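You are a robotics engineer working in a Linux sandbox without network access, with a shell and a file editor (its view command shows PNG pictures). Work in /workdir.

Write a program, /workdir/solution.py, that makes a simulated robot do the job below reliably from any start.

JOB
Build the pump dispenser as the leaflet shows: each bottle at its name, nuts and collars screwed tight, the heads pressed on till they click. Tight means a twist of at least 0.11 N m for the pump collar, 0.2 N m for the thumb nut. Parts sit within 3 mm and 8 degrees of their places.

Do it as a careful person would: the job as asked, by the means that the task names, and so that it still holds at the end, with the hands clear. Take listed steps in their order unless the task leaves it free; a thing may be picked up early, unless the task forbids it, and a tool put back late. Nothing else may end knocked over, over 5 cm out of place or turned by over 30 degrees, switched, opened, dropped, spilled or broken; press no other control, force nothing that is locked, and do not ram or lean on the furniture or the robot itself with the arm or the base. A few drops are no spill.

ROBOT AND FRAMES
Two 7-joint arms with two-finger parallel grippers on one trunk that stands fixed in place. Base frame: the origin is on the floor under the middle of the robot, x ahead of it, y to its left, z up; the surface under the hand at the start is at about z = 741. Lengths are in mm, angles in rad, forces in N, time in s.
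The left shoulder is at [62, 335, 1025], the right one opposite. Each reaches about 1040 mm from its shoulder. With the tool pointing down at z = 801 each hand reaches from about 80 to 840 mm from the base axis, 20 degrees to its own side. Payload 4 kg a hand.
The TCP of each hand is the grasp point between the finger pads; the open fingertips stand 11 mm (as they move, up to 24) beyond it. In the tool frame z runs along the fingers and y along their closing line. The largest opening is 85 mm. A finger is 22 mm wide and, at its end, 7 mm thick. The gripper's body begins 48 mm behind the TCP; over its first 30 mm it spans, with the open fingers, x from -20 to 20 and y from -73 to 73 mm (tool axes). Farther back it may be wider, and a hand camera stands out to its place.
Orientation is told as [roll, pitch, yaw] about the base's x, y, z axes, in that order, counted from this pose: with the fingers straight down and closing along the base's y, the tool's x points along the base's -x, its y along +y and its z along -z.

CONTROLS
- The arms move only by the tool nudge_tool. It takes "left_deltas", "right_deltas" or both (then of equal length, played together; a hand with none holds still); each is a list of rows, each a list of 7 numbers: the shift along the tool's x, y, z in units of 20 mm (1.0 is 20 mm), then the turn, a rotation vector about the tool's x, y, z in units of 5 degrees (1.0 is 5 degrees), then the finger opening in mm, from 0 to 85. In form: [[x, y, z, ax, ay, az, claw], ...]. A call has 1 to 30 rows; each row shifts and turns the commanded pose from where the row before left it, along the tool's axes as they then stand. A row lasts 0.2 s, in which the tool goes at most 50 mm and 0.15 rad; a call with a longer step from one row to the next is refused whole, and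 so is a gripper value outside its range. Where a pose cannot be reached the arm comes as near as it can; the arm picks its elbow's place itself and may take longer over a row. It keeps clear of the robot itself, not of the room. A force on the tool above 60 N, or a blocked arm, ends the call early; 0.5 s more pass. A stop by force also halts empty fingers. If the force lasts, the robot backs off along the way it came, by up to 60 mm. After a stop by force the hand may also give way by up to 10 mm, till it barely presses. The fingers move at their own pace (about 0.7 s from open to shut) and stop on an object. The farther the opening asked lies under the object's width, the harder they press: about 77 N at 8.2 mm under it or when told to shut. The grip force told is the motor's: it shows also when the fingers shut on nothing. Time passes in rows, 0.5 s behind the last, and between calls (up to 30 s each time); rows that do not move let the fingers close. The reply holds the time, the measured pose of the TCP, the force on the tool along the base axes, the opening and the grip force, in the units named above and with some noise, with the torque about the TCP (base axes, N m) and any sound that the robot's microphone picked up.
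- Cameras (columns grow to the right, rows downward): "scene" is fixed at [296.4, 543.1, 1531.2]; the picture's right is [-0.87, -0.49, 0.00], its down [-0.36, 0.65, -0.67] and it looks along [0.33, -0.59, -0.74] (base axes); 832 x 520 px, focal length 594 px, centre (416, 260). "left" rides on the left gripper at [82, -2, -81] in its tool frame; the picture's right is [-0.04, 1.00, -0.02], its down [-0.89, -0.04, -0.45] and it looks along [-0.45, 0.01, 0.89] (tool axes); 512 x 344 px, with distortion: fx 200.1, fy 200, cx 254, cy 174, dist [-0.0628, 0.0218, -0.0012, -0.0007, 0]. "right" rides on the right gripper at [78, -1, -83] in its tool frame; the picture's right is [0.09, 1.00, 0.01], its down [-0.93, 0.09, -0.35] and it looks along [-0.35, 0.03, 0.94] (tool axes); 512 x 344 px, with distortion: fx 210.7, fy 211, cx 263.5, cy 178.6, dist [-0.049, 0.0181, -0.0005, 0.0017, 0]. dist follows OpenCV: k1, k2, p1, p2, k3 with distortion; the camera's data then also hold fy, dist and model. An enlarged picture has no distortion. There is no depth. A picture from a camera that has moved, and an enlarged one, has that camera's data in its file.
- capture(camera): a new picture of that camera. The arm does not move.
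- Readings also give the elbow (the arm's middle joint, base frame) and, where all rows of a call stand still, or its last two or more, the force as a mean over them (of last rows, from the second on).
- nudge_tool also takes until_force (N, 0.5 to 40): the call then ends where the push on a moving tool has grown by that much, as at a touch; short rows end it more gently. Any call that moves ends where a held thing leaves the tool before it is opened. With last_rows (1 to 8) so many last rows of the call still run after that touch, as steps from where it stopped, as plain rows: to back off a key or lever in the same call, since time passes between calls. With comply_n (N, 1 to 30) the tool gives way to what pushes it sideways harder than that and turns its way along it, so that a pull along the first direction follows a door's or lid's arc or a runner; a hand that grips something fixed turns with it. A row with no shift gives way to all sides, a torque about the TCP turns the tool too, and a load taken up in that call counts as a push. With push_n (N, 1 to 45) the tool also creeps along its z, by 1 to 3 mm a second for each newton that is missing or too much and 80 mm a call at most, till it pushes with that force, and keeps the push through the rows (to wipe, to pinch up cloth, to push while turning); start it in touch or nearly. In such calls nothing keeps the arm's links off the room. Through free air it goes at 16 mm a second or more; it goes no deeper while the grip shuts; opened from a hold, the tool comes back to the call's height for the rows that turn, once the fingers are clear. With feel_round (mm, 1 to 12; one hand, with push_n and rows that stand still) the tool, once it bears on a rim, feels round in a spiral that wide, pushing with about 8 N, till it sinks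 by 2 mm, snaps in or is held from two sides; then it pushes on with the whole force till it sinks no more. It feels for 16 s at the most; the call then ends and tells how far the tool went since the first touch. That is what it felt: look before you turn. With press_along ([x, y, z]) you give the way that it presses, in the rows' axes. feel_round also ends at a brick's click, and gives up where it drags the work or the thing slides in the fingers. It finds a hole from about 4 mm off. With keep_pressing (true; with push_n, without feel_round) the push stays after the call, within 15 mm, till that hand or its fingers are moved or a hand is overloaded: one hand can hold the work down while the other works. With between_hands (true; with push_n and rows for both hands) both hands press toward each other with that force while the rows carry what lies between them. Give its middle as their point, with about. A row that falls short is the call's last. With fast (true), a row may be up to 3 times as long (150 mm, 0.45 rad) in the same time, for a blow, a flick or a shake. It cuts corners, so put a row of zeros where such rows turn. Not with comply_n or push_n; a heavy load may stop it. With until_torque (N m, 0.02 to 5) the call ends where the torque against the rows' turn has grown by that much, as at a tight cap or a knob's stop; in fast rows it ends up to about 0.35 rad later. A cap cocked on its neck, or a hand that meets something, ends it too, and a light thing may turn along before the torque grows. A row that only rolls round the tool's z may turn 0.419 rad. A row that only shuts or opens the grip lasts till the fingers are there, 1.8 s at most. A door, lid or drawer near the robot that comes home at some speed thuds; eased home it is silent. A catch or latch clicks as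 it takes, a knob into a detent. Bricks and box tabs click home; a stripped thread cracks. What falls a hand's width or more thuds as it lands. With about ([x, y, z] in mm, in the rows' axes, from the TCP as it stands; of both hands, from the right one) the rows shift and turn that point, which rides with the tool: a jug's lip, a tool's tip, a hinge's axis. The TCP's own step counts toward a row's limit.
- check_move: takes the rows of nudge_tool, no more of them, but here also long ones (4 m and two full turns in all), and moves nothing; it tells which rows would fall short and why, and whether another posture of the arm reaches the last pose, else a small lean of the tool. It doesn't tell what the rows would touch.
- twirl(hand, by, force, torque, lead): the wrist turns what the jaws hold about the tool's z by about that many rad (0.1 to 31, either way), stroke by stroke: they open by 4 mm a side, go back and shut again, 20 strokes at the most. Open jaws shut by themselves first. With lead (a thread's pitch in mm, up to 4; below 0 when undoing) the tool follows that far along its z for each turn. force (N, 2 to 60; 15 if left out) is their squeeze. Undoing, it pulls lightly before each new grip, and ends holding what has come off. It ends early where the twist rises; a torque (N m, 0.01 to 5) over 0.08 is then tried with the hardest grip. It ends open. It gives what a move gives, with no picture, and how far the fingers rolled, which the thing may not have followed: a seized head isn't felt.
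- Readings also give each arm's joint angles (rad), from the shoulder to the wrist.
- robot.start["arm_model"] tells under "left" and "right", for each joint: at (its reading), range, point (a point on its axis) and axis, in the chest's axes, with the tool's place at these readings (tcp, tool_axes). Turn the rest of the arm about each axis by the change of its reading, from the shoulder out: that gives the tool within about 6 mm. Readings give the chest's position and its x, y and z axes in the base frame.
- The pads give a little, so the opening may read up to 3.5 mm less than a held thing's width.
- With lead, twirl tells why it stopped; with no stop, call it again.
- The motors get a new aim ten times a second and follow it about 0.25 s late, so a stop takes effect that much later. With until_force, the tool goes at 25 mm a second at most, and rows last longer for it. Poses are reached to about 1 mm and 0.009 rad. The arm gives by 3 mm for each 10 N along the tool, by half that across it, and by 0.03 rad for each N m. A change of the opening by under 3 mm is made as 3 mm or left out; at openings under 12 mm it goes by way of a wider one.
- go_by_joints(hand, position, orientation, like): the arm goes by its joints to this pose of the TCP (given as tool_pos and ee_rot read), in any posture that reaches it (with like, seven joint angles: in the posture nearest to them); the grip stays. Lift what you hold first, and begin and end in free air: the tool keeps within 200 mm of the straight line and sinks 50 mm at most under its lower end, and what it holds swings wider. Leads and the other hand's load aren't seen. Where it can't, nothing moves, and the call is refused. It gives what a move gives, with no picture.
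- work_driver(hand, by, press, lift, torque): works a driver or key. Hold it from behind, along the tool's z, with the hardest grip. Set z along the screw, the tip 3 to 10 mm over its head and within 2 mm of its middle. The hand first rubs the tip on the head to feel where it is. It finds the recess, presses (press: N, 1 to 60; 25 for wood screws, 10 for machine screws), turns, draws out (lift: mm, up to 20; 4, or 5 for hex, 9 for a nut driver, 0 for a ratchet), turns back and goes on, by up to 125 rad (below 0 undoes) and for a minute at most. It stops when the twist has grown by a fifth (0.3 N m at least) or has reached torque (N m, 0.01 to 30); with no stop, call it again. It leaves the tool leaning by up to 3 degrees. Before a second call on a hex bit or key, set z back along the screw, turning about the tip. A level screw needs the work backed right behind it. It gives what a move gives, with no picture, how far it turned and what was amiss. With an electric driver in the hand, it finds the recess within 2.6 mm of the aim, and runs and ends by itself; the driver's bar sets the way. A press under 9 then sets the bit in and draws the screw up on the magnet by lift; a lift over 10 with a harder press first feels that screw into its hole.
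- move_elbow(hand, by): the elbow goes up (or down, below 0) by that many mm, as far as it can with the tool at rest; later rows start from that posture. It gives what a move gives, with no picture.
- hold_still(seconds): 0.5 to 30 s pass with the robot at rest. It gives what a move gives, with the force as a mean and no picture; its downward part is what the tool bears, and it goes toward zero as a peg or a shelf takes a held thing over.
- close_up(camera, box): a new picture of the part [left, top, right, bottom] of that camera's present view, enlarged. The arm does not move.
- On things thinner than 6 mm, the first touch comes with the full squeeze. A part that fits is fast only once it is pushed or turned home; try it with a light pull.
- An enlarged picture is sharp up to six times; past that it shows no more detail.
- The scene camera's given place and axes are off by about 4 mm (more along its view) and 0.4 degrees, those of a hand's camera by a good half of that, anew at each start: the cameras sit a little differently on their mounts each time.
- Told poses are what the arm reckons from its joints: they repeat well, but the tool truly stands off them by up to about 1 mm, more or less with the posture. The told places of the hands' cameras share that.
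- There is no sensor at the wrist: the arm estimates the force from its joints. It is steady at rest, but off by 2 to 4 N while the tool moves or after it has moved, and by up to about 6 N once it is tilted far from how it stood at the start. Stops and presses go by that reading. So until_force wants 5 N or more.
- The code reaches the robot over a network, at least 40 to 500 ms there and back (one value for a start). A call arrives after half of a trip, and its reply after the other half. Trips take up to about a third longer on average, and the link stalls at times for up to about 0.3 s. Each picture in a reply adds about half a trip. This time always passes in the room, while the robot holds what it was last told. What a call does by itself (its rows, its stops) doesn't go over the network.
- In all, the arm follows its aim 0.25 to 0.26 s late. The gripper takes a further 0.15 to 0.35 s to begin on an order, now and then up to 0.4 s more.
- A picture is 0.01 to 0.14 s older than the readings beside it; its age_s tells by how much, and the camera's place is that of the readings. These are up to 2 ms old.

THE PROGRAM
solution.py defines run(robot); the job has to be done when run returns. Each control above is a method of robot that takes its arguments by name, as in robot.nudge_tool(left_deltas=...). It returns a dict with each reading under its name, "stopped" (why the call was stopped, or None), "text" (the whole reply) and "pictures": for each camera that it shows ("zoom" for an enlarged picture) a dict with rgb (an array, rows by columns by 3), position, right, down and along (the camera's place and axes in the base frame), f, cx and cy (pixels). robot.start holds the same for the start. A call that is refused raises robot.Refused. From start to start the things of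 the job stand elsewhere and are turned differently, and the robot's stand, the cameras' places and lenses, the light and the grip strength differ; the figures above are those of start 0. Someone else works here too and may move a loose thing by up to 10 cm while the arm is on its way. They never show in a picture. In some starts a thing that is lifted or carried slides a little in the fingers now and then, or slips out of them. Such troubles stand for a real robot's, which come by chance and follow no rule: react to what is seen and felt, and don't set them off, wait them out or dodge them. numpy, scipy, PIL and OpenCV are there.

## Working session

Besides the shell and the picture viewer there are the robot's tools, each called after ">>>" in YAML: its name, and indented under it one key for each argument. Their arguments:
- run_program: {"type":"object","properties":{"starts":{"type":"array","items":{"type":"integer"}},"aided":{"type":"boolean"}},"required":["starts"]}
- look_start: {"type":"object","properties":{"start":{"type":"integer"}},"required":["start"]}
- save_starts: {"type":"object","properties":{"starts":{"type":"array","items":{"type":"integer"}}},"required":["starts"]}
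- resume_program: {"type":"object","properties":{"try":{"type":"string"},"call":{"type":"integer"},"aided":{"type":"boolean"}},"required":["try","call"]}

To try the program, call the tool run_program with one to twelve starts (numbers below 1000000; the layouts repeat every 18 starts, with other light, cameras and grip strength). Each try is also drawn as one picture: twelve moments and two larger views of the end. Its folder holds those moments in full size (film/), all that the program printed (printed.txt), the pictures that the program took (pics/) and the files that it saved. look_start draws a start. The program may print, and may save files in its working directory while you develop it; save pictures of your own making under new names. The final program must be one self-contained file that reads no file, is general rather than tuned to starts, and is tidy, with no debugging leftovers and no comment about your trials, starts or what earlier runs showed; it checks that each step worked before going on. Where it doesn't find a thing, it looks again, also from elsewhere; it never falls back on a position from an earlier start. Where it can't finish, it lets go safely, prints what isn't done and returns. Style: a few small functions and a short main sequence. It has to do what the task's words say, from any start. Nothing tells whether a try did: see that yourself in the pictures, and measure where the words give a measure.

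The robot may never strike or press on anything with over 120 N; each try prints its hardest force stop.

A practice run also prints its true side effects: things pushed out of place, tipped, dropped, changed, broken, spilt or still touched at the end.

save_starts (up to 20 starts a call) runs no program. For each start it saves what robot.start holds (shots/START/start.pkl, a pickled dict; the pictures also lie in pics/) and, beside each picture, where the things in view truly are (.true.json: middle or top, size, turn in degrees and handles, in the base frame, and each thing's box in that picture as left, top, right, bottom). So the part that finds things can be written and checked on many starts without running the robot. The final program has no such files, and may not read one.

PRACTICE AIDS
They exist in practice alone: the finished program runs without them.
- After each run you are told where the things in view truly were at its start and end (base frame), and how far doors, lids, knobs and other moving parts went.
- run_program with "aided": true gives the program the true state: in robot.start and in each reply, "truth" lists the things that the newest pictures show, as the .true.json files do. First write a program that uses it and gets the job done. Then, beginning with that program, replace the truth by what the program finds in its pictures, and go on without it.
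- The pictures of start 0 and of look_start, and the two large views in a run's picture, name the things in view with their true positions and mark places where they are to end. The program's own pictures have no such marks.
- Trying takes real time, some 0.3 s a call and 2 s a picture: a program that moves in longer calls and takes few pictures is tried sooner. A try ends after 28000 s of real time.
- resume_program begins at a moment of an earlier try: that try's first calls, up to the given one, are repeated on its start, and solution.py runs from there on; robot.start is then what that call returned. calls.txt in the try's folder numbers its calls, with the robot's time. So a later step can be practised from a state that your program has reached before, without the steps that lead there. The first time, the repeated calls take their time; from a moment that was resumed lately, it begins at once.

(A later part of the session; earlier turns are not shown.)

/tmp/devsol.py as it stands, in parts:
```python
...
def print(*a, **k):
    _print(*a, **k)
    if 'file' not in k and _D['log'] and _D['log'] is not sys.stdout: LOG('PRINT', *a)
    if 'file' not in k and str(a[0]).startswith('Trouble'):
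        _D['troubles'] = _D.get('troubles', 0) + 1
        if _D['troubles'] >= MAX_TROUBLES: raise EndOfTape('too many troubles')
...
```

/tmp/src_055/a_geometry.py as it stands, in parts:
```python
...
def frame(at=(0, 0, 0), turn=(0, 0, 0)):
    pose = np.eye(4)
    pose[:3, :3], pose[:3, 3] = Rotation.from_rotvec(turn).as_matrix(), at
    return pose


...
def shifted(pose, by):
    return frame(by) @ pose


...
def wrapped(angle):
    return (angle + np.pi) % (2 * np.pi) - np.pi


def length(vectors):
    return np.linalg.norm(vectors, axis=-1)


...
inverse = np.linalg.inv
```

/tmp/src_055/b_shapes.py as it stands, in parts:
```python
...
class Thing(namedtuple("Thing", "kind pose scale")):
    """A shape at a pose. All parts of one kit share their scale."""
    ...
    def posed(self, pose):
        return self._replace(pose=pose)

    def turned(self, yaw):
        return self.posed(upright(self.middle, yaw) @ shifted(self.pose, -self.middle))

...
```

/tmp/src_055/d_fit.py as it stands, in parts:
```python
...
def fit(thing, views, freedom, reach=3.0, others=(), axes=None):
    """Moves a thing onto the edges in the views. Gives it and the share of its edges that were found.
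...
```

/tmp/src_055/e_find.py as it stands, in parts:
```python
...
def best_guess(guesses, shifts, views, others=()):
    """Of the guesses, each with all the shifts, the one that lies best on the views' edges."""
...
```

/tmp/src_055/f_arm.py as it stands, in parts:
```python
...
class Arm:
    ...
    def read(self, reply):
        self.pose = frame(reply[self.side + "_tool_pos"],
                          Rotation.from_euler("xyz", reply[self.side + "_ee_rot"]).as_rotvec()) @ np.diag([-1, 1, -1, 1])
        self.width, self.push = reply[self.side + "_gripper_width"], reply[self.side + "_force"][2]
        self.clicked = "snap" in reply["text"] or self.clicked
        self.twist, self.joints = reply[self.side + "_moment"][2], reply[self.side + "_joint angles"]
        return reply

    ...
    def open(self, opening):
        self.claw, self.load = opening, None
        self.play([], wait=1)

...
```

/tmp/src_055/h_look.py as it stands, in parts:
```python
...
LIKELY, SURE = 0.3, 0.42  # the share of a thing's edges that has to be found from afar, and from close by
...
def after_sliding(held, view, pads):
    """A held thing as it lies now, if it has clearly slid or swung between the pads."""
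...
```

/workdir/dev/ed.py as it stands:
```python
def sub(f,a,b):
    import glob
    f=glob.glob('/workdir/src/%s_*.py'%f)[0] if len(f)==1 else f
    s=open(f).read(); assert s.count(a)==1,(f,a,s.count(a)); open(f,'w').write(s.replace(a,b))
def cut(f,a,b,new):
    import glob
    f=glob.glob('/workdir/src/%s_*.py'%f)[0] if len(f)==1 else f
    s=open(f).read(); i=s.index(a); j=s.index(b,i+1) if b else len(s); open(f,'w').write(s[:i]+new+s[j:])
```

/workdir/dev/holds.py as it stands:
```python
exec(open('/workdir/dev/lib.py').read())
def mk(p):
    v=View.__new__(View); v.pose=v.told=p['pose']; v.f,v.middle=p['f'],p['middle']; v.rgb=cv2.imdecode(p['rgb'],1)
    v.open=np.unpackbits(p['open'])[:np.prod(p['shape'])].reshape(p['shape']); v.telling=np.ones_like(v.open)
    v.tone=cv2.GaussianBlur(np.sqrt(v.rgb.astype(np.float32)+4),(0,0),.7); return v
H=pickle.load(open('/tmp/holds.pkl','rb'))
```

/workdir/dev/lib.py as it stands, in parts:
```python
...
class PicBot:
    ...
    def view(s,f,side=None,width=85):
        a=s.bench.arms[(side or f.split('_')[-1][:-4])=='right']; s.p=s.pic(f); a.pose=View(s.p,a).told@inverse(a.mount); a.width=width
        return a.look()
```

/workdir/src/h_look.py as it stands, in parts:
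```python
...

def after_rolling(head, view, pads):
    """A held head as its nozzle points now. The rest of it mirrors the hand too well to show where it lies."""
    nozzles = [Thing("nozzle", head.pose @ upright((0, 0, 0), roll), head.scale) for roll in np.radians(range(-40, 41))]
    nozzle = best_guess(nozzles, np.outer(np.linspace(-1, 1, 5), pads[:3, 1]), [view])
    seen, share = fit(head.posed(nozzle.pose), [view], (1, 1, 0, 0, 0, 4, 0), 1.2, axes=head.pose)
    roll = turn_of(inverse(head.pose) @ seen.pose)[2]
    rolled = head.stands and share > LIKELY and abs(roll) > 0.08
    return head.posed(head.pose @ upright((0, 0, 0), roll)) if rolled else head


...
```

```bash
cd /workdir && python3 - <<'E'
exec(open('dev/ed.py').read())
sub('h','''def after_rolling(head, view, pads):''','''def after_swinging(bottle, view, pads):
    """A held bottle as it hangs now. Its distance does not show well, so its foot is taken to be as low as it was."""
    swung = [bottle.posed(pads @ frame(turn=(0, swing, 0)) @ inverse(pads) @ bottle.pose)
             for swing in np.radians(range(-9, 10))]
    guess = best_guess(swung, np.mgrid[-5:6, -1:2, -3:6].reshape(3, -1).T @ pads[:3, :3].T, [view])
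    seen, share = best_of(fit(start.turned(yaw), [view], (3, 2, 3, 0.4, 3, 3, 0), 2, axes=pads)
                          for start in (bottle, guess) for yaw in np.radians((0, -4, 4)))
    sight = seen.at - view.eye
    return seen.posed(shifted(seen.pose, sight * (bottle.at - seen.at)[2] / sight[2])) if share > SURE else bottle


def after_rolling(head, view, pads):''')
E
cat > /tmp/k1.py <<'E'
exec(open('/workdir/dev/holds.py').read())
R=[]; _b=best_of
def best_of(p):
    global LAST; LAST=list(p); return _b(LAST)
t0=time.time()
for h in H:
    held=Thing(*h['held'])
    if held.kind!='bottle': continue
    v=mk(h['view']); pads=h['pose']@frame((0,0,10)); used=after_sliding(held,v,pads); new=after_swinging(held,v,pads)
    T=[t for t in h['truth'] if 'bottle' in t['name'] and length(held.middle-t['centre'])<30]
    st=Thing(*h['things']['stand']); D=np.r_[((new.at-used.at)@st.pose[:3,:3])[:2],np.degrees(wrapped(new.yaw-used.yaw))]
    ty=[(np.degrees(t.yaw)-T[0]['yaw']+90)%180-90 for t in (used,new)] if T else [np.nan]*2
    R.append((h['off'][2]>10,'%s %4d %s tilt %2.0f new-used %s lean %.1f (true %s) yawerr %.1f>%.1f dz %.1f'%(h['d'][:3]+h['d'][9:],h['n'],'R' if h['retry'] else '',np.degrees(np.arcsin(h['pose'][2,0])),D.round(1),np.degrees(new.lean),T[0]['tilt'] if T else '?',*ty,(_b(LAST)[0].at-held.at)[2])+' '+' '.join('%.2f'%s for _,s in LAST),D,ty,np.degrees(new.lean)))
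print((time.time()-t0)/len(R))
ok=[r for r in R if not r[0]]; print(len(ok),'sd',np.std([r[2] for r in ok],0),'yaw err',np.sqrt(np.nanmean(np.square([r[3] for r in ok]),0)))
for f,t,D,ty,l in sorted(R,key=lambda r:(r[0],r[1])):
    if f or length(D*(1,1,.5))>.7 or l>1.3: print('FAIL' if f else 'ok  ',t)
E
python3 /tmp/k1.py | sed -E 's/  +/ /g; s/\[ /[/g'
```

```text
0.21559338286371516
86 sd [0.3 0.3 1.2] yaw err [0.5 1.2]
ok 0461008 88 tilt 15 new-used [0.1 0.1 1.5] lean 0.2 (true 0) yawerr -0.1>1.4 dz 0.0 0.88 0.88 0.90 0.88 0.88 0.90
ok 0461011 83 tilt 7 new-used [0.6 -0.1 -1.6] lean 0.6 (true 0) yawerr 1.2>-0.4 dz -0.3 0.75 0.77 0.73 0.76 0.77 0.62
ok 0461011 102 tilt 15 new-used [0.1 0.3 -0. ] lean 2.1 (true 2) yawerr -0.0>-0.1 dz -1.3 0.61 0.47 0.60 0.90 0.90 0.89
ok 0521000 376 tilt 7 new-used [0.3 -0.8 0.5] lean 0.9 (true 1) yawerr -0.2>0.3 dz 2.6 0.71 0.73 0.68 0.89 0.89 0.89
ok 0531013 176 tilt 31 new-used [1.2 1.1 1.1] lean 1.2 (true 0) yawerr 0.2>1.2 dz 1.3 0.92 0.86 0.92 0.90 0.78 0.90
ok 0531019 69 tilt -0 new-used [-0.5 -0.7 -3.9] lean 0.5 (true 0) yawerr 0.3>-3.5 dz 0.0 0.87 0.84 0.66 0.85 0.86 0.69
ok 0531020 106 tilt 0 new-used [-0.2 0.3 1.6] lean 0.3 (true 0) yawerr -0.6>1.0 dz -0.6 0.83 0.77 0.83 0.82 0.76 0.83
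ok 0531021 69 tilt -0 new-used [-0.4 -0.5 -1.6] lean 0.2 (true 0) yawerr -0.1>-1.7 dz 0.2 0.83 0.84 0.82 0.68 0.66 0.53
ok 0541000 88 tilt 8 new-used [-0.6 -1.4 -0.6] lean 2.8 (true 3) yawerr -0.2>-0.8 dz 5.0 0.74 0.71 0.74 0.82 0.84 0.83
ok 0541000 105 tilt 15 new-used [-0.2 0.1 1.1] lean 2.7 (true 2) yawerr -0.5>0.7 dz 0.9 0.43 0.54 0.36 0.74 0.72 0.75
ok 0541019 129 tilt 0 new-used [-1.7 -1.7 -8.6] lean 0.8 (true 0) yawerr -0.5>-9.0 dz -0.4 0.71 0.86 0.85 0.71 0.86 0.85
FAIL 0461008 109 tilt 15 new-used [-2.6 -3.1 -8. ] lean 0.9 (true 1) yawerr 11.4>3.4 dz 0.5 0.53 0.69 0.41 0.69 0.84 0.61
FAIL 0461008 120 R tilt 12 new-used [-2.7 -2.9 -7.2] lean 1.7 (true 2) yawerr 11.0>3.7 dz -0.7 0.60 0.80 0.68 0.69 0.55 0.62
FAIL 0461008 132 R tilt 12 new-used [1.7 0.6 -1.5] lean 0.9 (true 2) yawerr 11.6>10.1 dz 0.3 0.67 0.79 0.67 0.75 0.73 0.63
FAIL 0531013 142 tilt 30 new-used [-2.4 -0.3 -4.7] lean 0.6 (true 1) yawerr 6.3>1.6 dz 0.3 0.81 0.85 0.74 0.77 0.88 0.82
FAIL 0531013 151 R tilt 30 new-used [2.7 -9.1 -5. ] lean 1.1 (true 1) yawerr 6.6>1.6 dz 0.4 0.76 0.79 0.77 0.79 0.87 0.83
FAIL 0531022 120 tilt 23 new-used [-1.3 0.9 -2. ] lean 1.0 (true 0) yawerr 2.6>0.6 dz 3.2 0.82 0.74 0.76 0.95 0.91 0.77
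FAIL 0531022 132 R tilt 22 new-used [-0.9 0.3 -1.4] lean 0.6 (true 0) yawerr 2.8>1.3 dz 3.1 0.95 0.92 0.80 0.95 0.93 0.80
FAIL 0531022 155 tilt 15 new-used [1.5 2.2 6.1] lean 0.5 (true 1) yawerr -6.4>-0.4 dz -1.2 0.66 0.50 0.79 0.76 0.78 0.75
FAIL 0531022 167 R tilt 15 new-used [1.5 2. 5.9] lean 0.4 (true 0) yawerr -6.3>-0.4 dz 1.8 0.79 0.79 0.93 0.79 0.79 0.93
FAIL 0531022 178 R tilt 15 new-used [0.6 0.5 5.9] lean 4.0 (true 5) yawerr -6.1>-0.2 dz 2.1 0.58 0.53 0.61 0.78 0.68 0.91
FAIL 0541015 172 tilt -0 new-used [-1.1 -0.2 -5. ] lean 0.4 (true 0) yawerr 5.0>0.0 dz 0.7 0.89 0.90 0.65 0.64 0.65 0.65
FAIL 0541015 184 R tilt 0 new-used [-1. -0.1 -4.7] lean 0.7 (true 1) yawerr 5.4>0.7 dz 0.4 0.89 0.89 0.88 0.89 0.89 0.88
FAIL 0541022 105 tilt 22 new-used [-0.3 0.4 -4.5] lean 0.6 (true 0) yawerr 4.1>-0.4 dz 1.2 0.93 0.95 0.64 0.92 0.95 0.66
FAIL 0541022 115 R tilt 22 new-used [-0.7 0.8 -4.7] lean 0.6 (true 0) yawerr 4.6>-0.1 dz 0.9 0.88 0.95 0.62 0.88 0.94 0.63
FAIL 0541022 125 R tilt 22 new-used [0.6 0.8 -3.8] lean 3.2 (true 3) yawerr 3.3>-0.6 dz 1.4 0.56 0.63 0.58 0.87 0.94 0.79
```

```bash
cd /workdir && ls && wc -l src/*.py && cat src/h_look.py
```

```text
data
dev
pics
runs
shots
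solution.py
src
start0
   74 src/a_geometry.py
  270 src/b_shapes.py
  123 src/c_views.py
   80 src/d_fit.py
  224 src/e_find.py
  185 src/f_arm.py
  276 src/g_plan.py
  242 src/h_look.py
  331 src/i_steps.py
 1805 total
# ---------------------------------------------------------------- keeping track of things

# for the left hand: place, yaw and tilt
STATIONS = [((470, 260, 1020), 2.3, -0.1), ((560, 120, 1010), 1.3, 0), ((640, 60, 1020), 0.45, 0.55),
            ((730, 110, 1020), 0.2, 0.6), ((720, 250, 1020), 0.1, 0.6), ((660, 400, 1010), -0.1, 0.5),
            ((480, 330, 1000), 0, 0.4), ((490, 130, 990), 0.2, 0.4), ((620, 240, 1000), -1.7, 0)]
LEVELS = (0, 6, 14, 30, 116.5, 133.5)  # where a part can land: table, rack's foot, base, pockets, bar and necks
LIKELY, SURE = 0.3, 0.42  # the share of a thing's edges that has to be found from afar, and from close by


def survey(bench, arm):
    """Pictures of one half of the table, each time from somewhat other places."""
    arm.claw, views = 85, []
    drift = np.multiply((30, 40, 0), np.sin(arm.surveys * np.array([-2, 1, 0])))
    for (x, y, z), yaw, tilt in STATIONS:
        go(bench, arm, arm.within_reach(hand_pose((x, y * arm.sign, z) + drift, -yaw * arm.sign, tilt)), wait=5)
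        views.append(arm.look())
    arm.surveys += 1
    return views


def find_parts(bench, views):
    """Finds the parts as they are laid out. Where two are seen at one spot, the one that fits better counts."""
    seen, chosen = [], []
    for shape, foot in (("bar", 11), ("pump top", 12), ("bottle", 0), ("nut", 0), ("collar", 0), ("head top", 0)):
        sample = Thing(shape, upright((0, 0, bench.table + foot * bench.scale)), bench.scale)
        taken = bench.others() + [thing for thing, share in seen if share > 0.48]
        seen += [(thing._replace(kind=shape.split()[0]), share) for thing, share in find(sample, views, 9, taken)]
    for thing, share in sorted(seen, key=lambda pair: -pair[1]):
        wanted = sum(other.kind == thing.kind for other in chosen) < len(PARTS[thing.kind].places)
        if share > LIKELY and wanted and not any(overlap(thing, other) for other in chosen):
            chosen.append(thing)
    for kind in PARTS:
        things = sorted((thing for thing in chosen if thing.kind == kind), key=lambda thing: -thing.at[1])
        numbers = bottle_numbers(bench, views, things) if kind == "bottle" else range(len(things))
        for number, thing in zip(numbers, things):
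            bench.found(f"{kind} {number + 1}", thing)


def bottle_numbers(bench, views, bottles):
    """For each bottle, the number of the name tag on the stand that has its colour."""
    tags = [colour(views, bench.things["stand"].point(outline(tag._replace(half_x=16.5, half_y=3.5), 2.0)[0]))
            for tag in TAGS]
    tones = [colour(facing(views, bottle), bottle.point(outline(block(18, 15, 93), 2.0)[0])) for bottle in bottles]
    return min(itertools.permutations(range(3), len(bottles)),
               key=lambda order: sum(length(unit(tags[number]) - unit(tone)) for number, tone in zip(order, tones)))


def take_stock(bench):
    """Looks over the table with both hands, calibrates their cameras, and finds everything."""
    views = []
    for arm in bench.arms:
        arm.unfold()
        views += survey(bench, arm)
    marks = calibrate(views)
    stand, share = find_stand(views)
    if share < SURE:
        raise Trouble("the stand is not to be seen")
    bench.table, bench.scale = stand.at[2], stand.scale
    parts = {name: stand._replace(kind=kind) for name, kind, _ in STEPS}
    bench.things = {"stand": stand, "leaflet": find_leaflet(marks[marks[:, 2] > bench.table + 15]), **parts}
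    bench.missing = set(parts)
    find_parts(bench, views)
    if any(bench.things[name].kind in ("bottle", "bar", "pump") for name in bench.missing):
        raise Trouble("not to be seen: " + ", ".join(sorted(bench.missing)))
    first, middle, last = (bench.things[f"pump {number}"].at for number in (1, 2, 3))
    bench.things["rack"] = Thing("rack", upright((*middle[:2], bench.table), heading(last - first)), bench.scale)
    bench.bar_rest = bench.things["bar 1"].at
    bench.clutter = cv2.dilate(clutter(views, bench.table, bench.others()), np.ones((7, 7)))


def find_anchor(bench, views):
    old = bench.things[bench.anchor]
    seen, share = best_of(find(old, views, 3, bench.others("stand", *bench.seats), level=True))
    if share > LIKELY:
        seen = seen.turned(np.pi * (np.cos(seen.yaw - old.yaw) < 0))
        bench.move_stand(seen.pose @ inverse(old.pose) @ bench.things["stand"].pose)
        bench.missing -= {"stand", bench.anchor}


def find_cradle(bench, views):
    """Finds what the bar lay on, if that shows by now. Its size does not go with the kit's."""
    bench.things.pop("cradle", None)
    others, seen = bench.others(), []
    views = [view.without(others) for view in views]
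    for scale in np.arange(0.91, 1.1, 0.02):
        seen += find(Thing("cradle", upright((0, 0, bench.table)), scale), views, 2, others,
                     lambda guess: length(guess.at - bench.bar_rest) < 120, level=True)
    cradle, share = best_of(seen)
    if share > LIKELY:
        bench.found("cradle", fit(cradle, facing(views, cradle), (3, 3, 0, 0, 0, 2, 2), 2, others)[0])


def call_roll(bench, views):
    """Sees which of the loose parts, and of the fitted ones that were missed, are where they should be."""
    for name, _, _ in STEPS:
        thing, others = bench.things[name], bench.others(name)
        if (name in bench.missing) == (name in bench.seats) and name != bench.in_hand and facing(views, thing, others):
            if recognise(thing, facing(views, thing, others), 2, 4, others, level=True)[1] > LIKELY:
                bench.missing.discard(name)
            else:
                bench.missing.add(name)
                bench.seats.pop(name, None)


def suspects(bench, views, name):
    """What looks like a missing part, where it was, in a free place, or fallen: pairs of thing and share, best first."""
    thing, stand, others = bench.things[name], bench.things["stand"], bench.others()
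    part, masked = PARTS[thing.kind], [view.without(others) for view in views]

    def possible(guess):
        if any(other.gap(guess.middle[None]) < 0 for other in others if other is not stand):
            return False
        gap, height = clearance(guess, others), guess.bottom - bench.table
        return gap > -9 and clearance(guess, [stand]) > -5.5 * bench.scale and height > -4 and (gap < 8 or height < 5)

    def promise(pair):
        suspect, share = pair
        far = min(length(suspect.middle - place) for place in (thing.middle, stand.middle))
        cells = np.round(suspect.point(suspect.edges(suspect.middle + (0, 0, 1000))[0])[:, :2] / GRAIN)
        return (0.12 - share) * np.sqrt(len(np.unique(cells, axis=0))) / (1 + (far / 300) ** 4)

    samples = [at_rest(thing, rest, (0, 0, bench.table + level * bench.scale)) for rest in part.rests for level in LEVELS]
    fallen = sorted((pair for sample in samples for pair in find(sample, masked, 3, others, possible)), key=promise)
    seen = [with_lean(guess, views, others) for guess, share in fallen[:4] if share > 0.15]
    seen = [(suspect, share - max(likeness_beside(suspect, views, others) - 0.25, 0))
            for suspect, share in seen if possible(suspect)]
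    for guess in [thing] + [thing.posed(bench.goals(thing.kind, place)[0]) for place in part.places]:
        if not any(overlap(guess, other) for other in others if other.kind == thing.kind):
            guess, share = recognise(guess, facing(views, guess, others), 14, 30, others)
            seen += [(guess, share - 0.1), with_lean(guess, views, others)] if share > 0.15 else []
    return sorted(seen, key=promise)


def leads(bench, views, name):
    """Yields guesses at a missing part: first what is new on the table, then what looks like the part."""
    thing, news = bench.things[name], clutter(views, bench.table, bench.others()) - bench.clutter
    for spot, _ in itertools.islice(peaks(news, 0.7, 70), 2):
        yield at_rest(thing, PARTS[thing.kind].rests[-1], spot + (0, 0, bench.table))
    for suspect, _ in suspects(bench, views, name):
        yield suspect


def track_down(bench, views, name):
    """Takes enlarged pictures, from three sides, of what may be a missing part, and settles on the best."""
    tried, seen = [], []
    for lead in leads(bench, views, name):
        if all(length(lead.middle - old) > 15 for old in tried):
            tried.append(lead.middle)
            closer = []
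            for view in sorted(facing(views, lead, bench.others(), 3), key=lambda view: view.arm.sign):
                go(bench, view.arm, view.told @ inverse(view.arm.mount), wait=5)
                closer.append(view.arm.look(lead.face, lead.span + 80))
            there = suspects(bench, closer, name) if closer else []
            seen += [pair for pair in there if length(pair[0].middle - lead.middle) < lead.span / 2 + 20][:1]
        if len(tried) > 4 or best_of(seen)[1] > 0.5:
            break
    if best_of(seen)[1] > SURE:
        bench.found(name, best_of(seen)[0])


def search(bench, wanted):
    """Looks over the table again, with the empty hands, if one of the wanted things is not where it was."""
    if bench.missing & wanted:
        views = [view for arm in bench.arms if not arm.load for view in survey(bench, arm)]
        find_anchor(bench, views)
        find_cradle(bench, views)
        if bench.anchor not in bench.missing:
            call_roll(bench, views)
            for name in sorted(bench.missing - set(bench.seats), key=lambda name: name not in wanted):
                track_down(bench, views, name)
    if bench.missing & wanted:
        raise Trouble("not to be seen: " + ", ".join(sorted(bench.missing)))


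def glance(bench, arm, name):
    """Takes a close look at a thing and notes where it is, if it is seen. A fitted part tells where the stand is."""
    thing, fitted = bench.things[name], name == "stand" or name in bench.seats
    view = arm.look(thing.face, thing.span + 35)
    if name == "stand" and "bottle 3" in bench.seats:
        thing = thing._replace(kind="filled stand")
    seen, share = recognise(thing, [view], 8, 30 if thing.kind == "head" else 10, bench.others(name), level=fitted)
    if share > SURE and name == bench.anchor:
        bench.move_stand(seen.pose @ inverse(thing.pose) @ bench.things["stand"].pose)
    elif share > SURE and fitted:
        bench.move_stand(shifted(bench.things["stand"].pose, seen.at - thing.at))
        bench.fitted(name, seen)
    elif share > SURE:
        bench.things[name] = seen
    return share > SURE


def inspect(bench, arm, name):
    if not glance(bench, arm, name):
        bench.missing.add(name)
        raise Trouble(f"the {name} is not where it was")
    return bench.things[name]


def after_sliding(held, view, pads):
    """A held thing as it lies now, if it has clearly slid or swung between the pads."""
    most = 3 if held.kind in PITCHES else 12
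    swung = [held.posed(pads @ frame(turn=(0, swing, 0)) @ inverse(pads) @ held.pose)
             for swing in np.radians(np.arange(-most, most + 1, 1.5))]
    guess = best_guess(swung, np.mgrid[-8:9, 0:1, -8:9].reshape(3, -1).T @ pads[:3, :3].T, [view])
    kept, kept_share = fit(held, [view], (0.5, 0.5, 0.5, 0.3, 0.5, 0.3, 0), 1.2, axes=pads)
    slid, slid_share = fit(guess, [view], (4, 0.5, 4, 0.3, 4, 0.3, 0), 1.5, axes=pads)
    points = shown_edges(view, kept, ())[0]
    apart = length(np.cross(slid.point(points) - kept.point(points), unit(kept.point(points) - view.eye)))
    if max(kept_share, slid_share) < SURE:
        return held
    return slid if slid_share > kept_share + 0.1 and (apart > 1.2).sum() > len(points) / 3 else kept


def after_swinging(bottle, view, pads):
    """A held bottle as it hangs now. Its distance does not show well, so its foot is taken to be as low as it was."""
    swung = [bottle.posed(pads @ frame(turn=(0, swing, 0)) @ inverse(pads) @ bottle.pose)
             for swing in np.radians(range(-9, 10))]
    guess = best_guess(swung, np.mgrid[-5:6, -1:2, -3:6].reshape(3, -1).T @ pads[:3, :3].T, [view])
    seen, share = best_of(fit(start.turned(yaw), [view], (3, 2, 3, 0.4, 3, 3, 0), 2, axes=pads)
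                          for start in (bottle, guess) for yaw in np.radians((0, -4, 4)))
    sight = seen.at - view.eye
    return seen.posed(shifted(seen.pose, sight * (bottle.at - seen.at)[2] / sight[2])) if share > SURE else bottle


def after_rolling(head, view, pads):
    """A held head as its nozzle points now. The rest of it mirrors the hand too well to show where it lies."""
    nozzles = [Thing("nozzle", head.pose @ upright((0, 0, 0), roll), head.scale) for roll in np.radians(range(-40, 41))]
    nozzle = best_guess(nozzles, np.outer(np.linspace(-1, 1, 5), pads[:3, 1]), [view])
    seen, share = fit(head.posed(nozzle.pose), [view], (1, 1, 0, 0, 0, 4, 0), 1.2, axes=head.pose)
    roll = turn_of(inverse(head.pose) @ seen.pose)[2]
    rolled = head.stands and share > LIKELY and abs(roll) > 0.08
    return head.posed(head.pose @ upright((0, 0, 0), roll)) if rolled else head


def check_hold(arm):
    """Looks at the load and notes how it lies between the fingers."""
    view = arm.look(arm.held.face, arm.held.span + 45, at_load=True)
    seen = (after_rolling if arm.load.kind == "head" else after_sliding)(arm.held, view, arm.pose @ frame((0, 0, 10)))
    arm.load = arm.load.posed(inverse(arm.pose) @ seen.pose)
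```

```bash
cd /workdir && cat src/i_steps.py
```

```text
# ---------------------------------------------------------------- handling

def reach_for(bench, arm, name, grip, opening):
    """Looks at a thing from close by, then lowers the open fingers round it."""
    arm.claw = opening
    go(bench, arm, lookout(bench, arm, bench.things[name].pose @ grip, 45), wait=4)
    pose = inspect(bench, arm, name).pose @ grip
    bench.failed.append(pose)
    go(bench, arm, raised(pose, 30))
    arm.feel_to(pose, 10)
    if arm.above(pose) > 3:
        raise Trouble(f"the fingers met something on their way to the {name}")
    arm.settle(pose)
    bench.failed.pop()


def lift(bench, arm, height):
    """Lifts the load. If it sticks fast, it is left where it is; a head that does is half on, and is pressed home."""
    start = arm.pose
    arm.move(raised(start, 14), 7)
    if arm.push < -8:
        arm.clicked = False
        arm.move(start, 5)
        if arm.load.kind == "head" and arm.press_home():
            bench.fitted(bench.in_hand, arm.held)
        else:
            bench.missing.add(bench.in_hand)
        let_go(bench, arm)
        raise Trouble("the part sticks fast")
    arm.move(raised(start, height), 10)


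def pick_up(bench, name, plan):
    arm = plan.arm
    reach_for(bench, arm, name, plan.grip, width_of(bench.things[name]) + SPARE)
    thing = bench.things[name]
    load = thing.posed(inverse(arm.pose) @ thing.pose)
    arm.shut()
    arm.load, bench.in_hand = load, name
    arm.play([], wait=1)
    lift(bench, arm, 15 + (PARTS[thing.kind].entry * thing.scale if thing.stands else 10))


def let_go(bench, arm):
    bench.in_hand = None
    arm.open(width_of(arm.load) + SPARE)
    arm.move(arm.within_reach(raised(arm.pose, 35)), 10)


def set_down(bench, arm, goal):
    over = raised(goal, PARTS[arm.load.kind].entry * bench.scale + 15)
    go(bench, arm, over @ inverse(arm.load.pose), wait=3)
    check_hold(arm)
    arm.settle(over @ inverse(arm.load.pose))
    if not arm.feel_to(raised(goal @ inverse(arm.load.pose), -3)):
        arm.check_at(goal @ inverse(arm.load.pose), 10)
    bench.things[bench.in_hand] = arm.load.posed(goal)
    let_go(bench, arm)


def rake_out(bench, name):
    """Drags a thing into the open under the shut fingertips."""
    arm, pose, way = raking(bench, name)
    bench.failed.append(pose)
    arm.shut()
    go(bench, arm, raised(pose, 30))
    bench.missing.add(name)
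    arm.feel_to(raised(pose, -10))
    arm.bear_down(4)
    arm.move(shifted(arm.pose, way), 5)


def fetch(bench, name, goals):
    """Picks a thing up so that it can be taken to one of the goals. Gives the plan for that."""
    for _ in range(5):
        plan, direct = plan_for(bench, name, goals)
        if not plan:
            rake_out(bench, name)
            raise Trouble(f"the {name} lay where no hand could take it")
        pick_up(bench, name, plan)
        if direct:
            return plan
        set_down(bench, plan.arm, plan.goal)
        thing = bench.things[name]
        if thing.stands:
            bench.things[name] = thing.posed(upright((*thing.at[:2], bench.table), thing.yaw))
    raise Trouble(f"the {name} cannot be turned the right way")


def put_back(bench):
    for arm in bench.arms:
        if arm.load:
            set_down(bench, arm, bench.things[bench.in_hand].pose)


def draw_stand_near(bench):
    """Slides the stand, by a wall between its pockets, to where an upright hand reaches all its threads."""
    put_back(bench)
    search(bench, set(bench.things))
    if overreach(bench, [bench.things["stand"].pose])[0] < 0:
        return
    stand, goal = bench.things["stand"], better_stand_pose(bench)
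    swept = [stand.posed(pose) for pose in glide(stand.pose, goal, 10)]
    for name, kind, _ in STEPS:
        thing = bench.things[name]
        if kind not in ("bar", "pump") and min(step.gap(thing.surface) for step in swept) < 10:
            spot = free_spot(bench, bench.others(name) + swept)
            plan = fetch(bench, name, [upright(spot, yaw) for yaw in np.radians(ANY[::2])])
            set_down(bench, plan.arm, plan.goal)
    grips = [hand_pose(np.multiply((x, 0, 22), stand.scale), way * np.pi / 2, way * tilt) @ frame((0, 0, -fingertip(13)))
             for x in (-30, 30) for way in (1, -1) for tilt in (0.45, 0.55)]
    arm, pose = easiest(bench, [(arm, stand.pose @ grip) for arm in bench.arms for grip in grips], 28,
                        bench.others("stand"))
    grip = inverse(stand.pose) @ pose
    reach_for(bench, arm, "stand", grip, 28)
    arm.shut()
    arm.move(goal @ grip, 5, wait=2)
    arm.settle(goal @ grip)
    bench.move_stand(arm.pose @ inverse(grip))
    arm.open(28)
    arm.move(raised(arm.pose, 30), 10)
    go(bench, arm, lookout(bench, arm, goal @ grip, 100), wait=4)
    if overreach(bench, [inspect(bench, arm, "stand").pose])[0] > 0:
        raise Trouble("the stand is still too far away")


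def insert(bench, arm, name, place, feel_round):
    """Lowers the held part into its place, aiming by the camera. A head is pressed home. Tells whether it got there."""
    kind, part = arm.load.kind, PARTS[arm.load.kind]
    pose = easiest(bench, [(arm, goal @ inverse(arm.load.pose)) for goal in bench.goals(kind, place)],
                   width_of(arm.load) + SPARE, bench.others())[1]
    seat, entry = inverse(bench.things["stand"].pose) @ pose @ arm.load.pose, part.entry * bench.scale
    over = shifted(raised(pose, entry + 12), -100 * (kind == "bar") * bench.things["stand"].pose[:3, 1])
    go(bench, arm, over if kind == "bottle" else arm.within_reach(stepped_back(over)), wait=4)
    check_hold(arm)
    bench.failed.append(pose)
    inspect(bench, arm, bench.anchor)
    bench.failed.pop()
    if part.base:
        glance(bench, arm, name.replace(kind, part.base))
    pose = bench.things["stand"].pose @ seat @ inverse(arm.load.pose)
    arm.move(raised(pose, entry + 7), 10, wait=2)
    arm.settle(raised(pose, entry + 7))
    arm.feel_to(raised(pose, -5), 8)
    if arm.above(pose) > 3.5:
        arm.bear_down(8)
    if feel_round and (arm.above(pose) > 3.5 or kind == "head" and not arm.clicked):
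        arm.feel_round()
    there = arm.clicked or -9 < arm.above(pose) < 3.5 and (kind != "head" or arm.press_home())
    arm.ease_off()
    if there:
        bench.move_stand(shifted(bench.things["stand"].pose, (arm.pose - pose)[:3, 3]))
        seat = raised(seat, -part.stroke * bench.scale * (kind == "head"))
        bench.fitted(name, arm.load.posed(bench.things["stand"].pose @ seat))
        let_go(bench, arm)
    else:
        lift(bench, arm, entry + 14)
    return there


def steady_stand(bench, arm, work):
    """Presses the shut fingers onto a corner of the stand, which would otherwise turn along with a thread."""
    pose = steadying_pose(bench, arm, work)
    arm.claw = 0
    go(bench, arm, raised(pose, 12) @ frame((0, 0, -60)))
    arm.move(raised(pose, 12), 15)
    bench.things["hand"] = Thing("hand", pose, 1.0)
    if not arm.feel_to(raised(pose, -30), 10) or abs(arm.pose[2, 3] - pose[2, 3]) > 8:
        raise Trouble("the hand found no hold on the stand")
    arm.bear_down(20)


def release_stand(bench):
    hand = bench.things.pop("hand", None)
    if hand:
        arm = min(bench.arms, key=lambda arm: length(arm.pose[:3, 3] - hand.at))
        arm.ease_off()
        arm.move(raised(arm.pose, 15), 8)
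        arm.move(arm.pose @ frame((0, 0, -60)), 15)


def spin_down(bench, arm, name, grip):
    """Twirls a nut or collar down its thread till the twist rises."""
    kind = bench.things[name].kind
    lead, seat = PITCHES[kind] * bench.scale, PARTS[kind].seat * bench.scale
    for _ in range(5):
        reply, thing = arm.twirl(by=31, force=15, torque=0.08, lead=lead), bench.things[name]
        sunk = min(reply["fingers rolled"] / (2 * np.pi) * lead, bench.seats[name][2, 3] - seat)
        bench.fitted(name, thing.posed(raised(thing.pose, -sunk)))
        arm.move(bench.things[name].pose @ grip, wait=1)
        if reply["stopped"]:
            return
    raise Trouble(f"the {name} turns without end")


def tighten(arm, twist):
    """Grips a thread and turns it on by small steps. Tells whether it clearly bore more than a twist."""
    opening, excess = arm.claw, 0.0
    arm.shut()
    for _ in range(30):
        if excess < 0.5:
            arm.nudge(turn=np.radians(1.5 if excess else 3))
            excess = max(excess + arm.twist - twist, 0.0)
    arm.open(opening)
    return excess >= 0.5


def close_in(bench, name, place):
    """Lowers one hand round a fitted part while the other steadies the stand. Gives that arm and its grip."""
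    thing = bench.things[name]
    poses, opening = turning_poses(thing), width_of(thing) + SPARE
    arm, helper = sorted(bench.arms, key=lambda arm: arm.strain(poses).min() + 9 * (arm.sign * place > 0))
    grip = inverse(thing.pose) @ easiest(bench, [(arm, pose) for pose in poses], opening, bench.others(name))[1]
    steady_stand(bench, helper, thing)
    reach_for(bench, arm, name, grip, opening)
    return arm, grip


def step_back(bench, arm, name, grip):
    """Takes both hands off the stand and looks at a fitted part."""
    arm.move(arm.within_reach(raised(arm.pose, 35)), 10)
    go(bench, arm, lookout(bench, arm, bench.things[name].pose @ grip, 50))
    release_stand(bench)
    inspect(bench, arm, bench.anchor)
    return inspect(bench, arm, name)


def screw_down(bench, name, place):
    part = PARTS[bench.things[name].kind]
    arm, grip = close_in(bench, name, place)
    for twist in TWISTS:
        spin_down(bench, arm, name, grip)
        if tighten(arm, twist):
            break
    else:
        raise Trouble(f"the {name} does not get tight")
    if step_back(bench, arm, name, grip).at[2] > bench.table + part.seat * bench.scale + 0.5 * part.stroke:
        raise Trouble(f"the {name} is tight before it is down")


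def level_head(bench, name):
    """Presses the shut fingertips flat on a fitted head, which may have clicked on aslant, and looks at it."""
    arm, over = pressing_pose(bench, name)
    arm.claw = 0
    go(bench, arm, over, wait=3)
    arm.settle(over)
    arm.feel_to(raised(over, -14))
    arm.bear_down(8)
    arm.ease_off()
    arm.move(over, 8)
    arm.open(width_of(bench.things[name]) + SPARE)
    go(bench, arm, lookout(bench, arm, over, 20), wait=4)
    return inspect(bench, arm, name)


def is_askew(bench, head):
    return abs(wrapped(head.yaw - bench.things["stand"].yaw)) > np.radians(5)


def aim_nozzle(bench, name, place):
    """Turns a fitted head till its nozzle points to the front of the stand."""
    arm, grip = close_in(bench, name, place)
    opening = arm.claw
    arm.shut()
    arm.settle(bench.seat("head", place) @ grip)
    arm.open(opening)
    if is_askew(bench, step_back(bench, arm, name, grip)):
        raise Trouble(f"the {name} still points aside")


def fit_part(bench, name, kind, place):
    search(bench, {name, "stand", *bench.seats})
    if name not in bench.seats:
        put_back(bench)
        plan = fetch(bench, name, bench.goals(kind, place))
        tries = (True,) if kind == "head" else (False, True, True)
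        if not any(insert(bench, plan.arm, name, place, feel_round) for feel_round in tries):
            bench.failed.append(plan.goal @ plan.grip)
            put_back(bench)
            bench.missing.add(name)
            raise Trouble(f"the {name} does not go into its place")
        if kind not in PITCHES:
            go(bench, plan.arm, lookout(bench, plan.arm, plan.arm.pose, 10), wait=4)
            inspect(bench, plan.arm, name)
    if kind in PITCHES:
        screw_down(bench, name, place)
    elif kind == "head" and is_askew(bench, level_head(bench, name)):
        aim_nozzle(bench, name, place)


def withdraw(bench):
    """Lifts the hands clear of the work. One that grips a fitted part, or has lost its load, opens first."""
    release_stand(bench)
    for arm in bench.arms:
        if not arm.load and arm.width > arm.claw + 5:
            arm.open(min(arm.width + SPARE, 85))
        if arm.load and not arm.grips:
            bench.missing.add(bench.in_hand)
            let_go(bench, arm)
        elif arm.pose[2, 3] < bench.table + 220:
            arm.move(arm.within_reach(raised(arm.pose, 40 + (PARTS[arm.load.kind].entry if arm.load else 0))), 10)


def persist(bench, step, *details):
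    """Does a step, starting it anew after each trouble. Tells whether it got done."""
    for attempt in range(10):
        try:
            if attempt:
                withdraw(bench)
            step(bench, *details)
            return True
        except (Trouble, ValueError, bench.robot.Refused) as trouble:
            print(f"Trouble: {trouble}")
    return False


def park(bench):
    withdraw(bench)
    put_back(bench)
    for arm in bench.arms:
        go_home(bench, arm)


def run(robot):
    bench = Bench(robot)
    to_do = list(STEPS)
    if persist(bench, take_stock) and persist(bench, draw_stand_near):
        while to_do and persist(bench, fit_part, *to_do[0]):
            to_do.pop(0)
    persist(bench, park)
    print("Not done: " + ", ".join(name for name, _, _ in to_do) if to_do else "The dispenser is built.")
```

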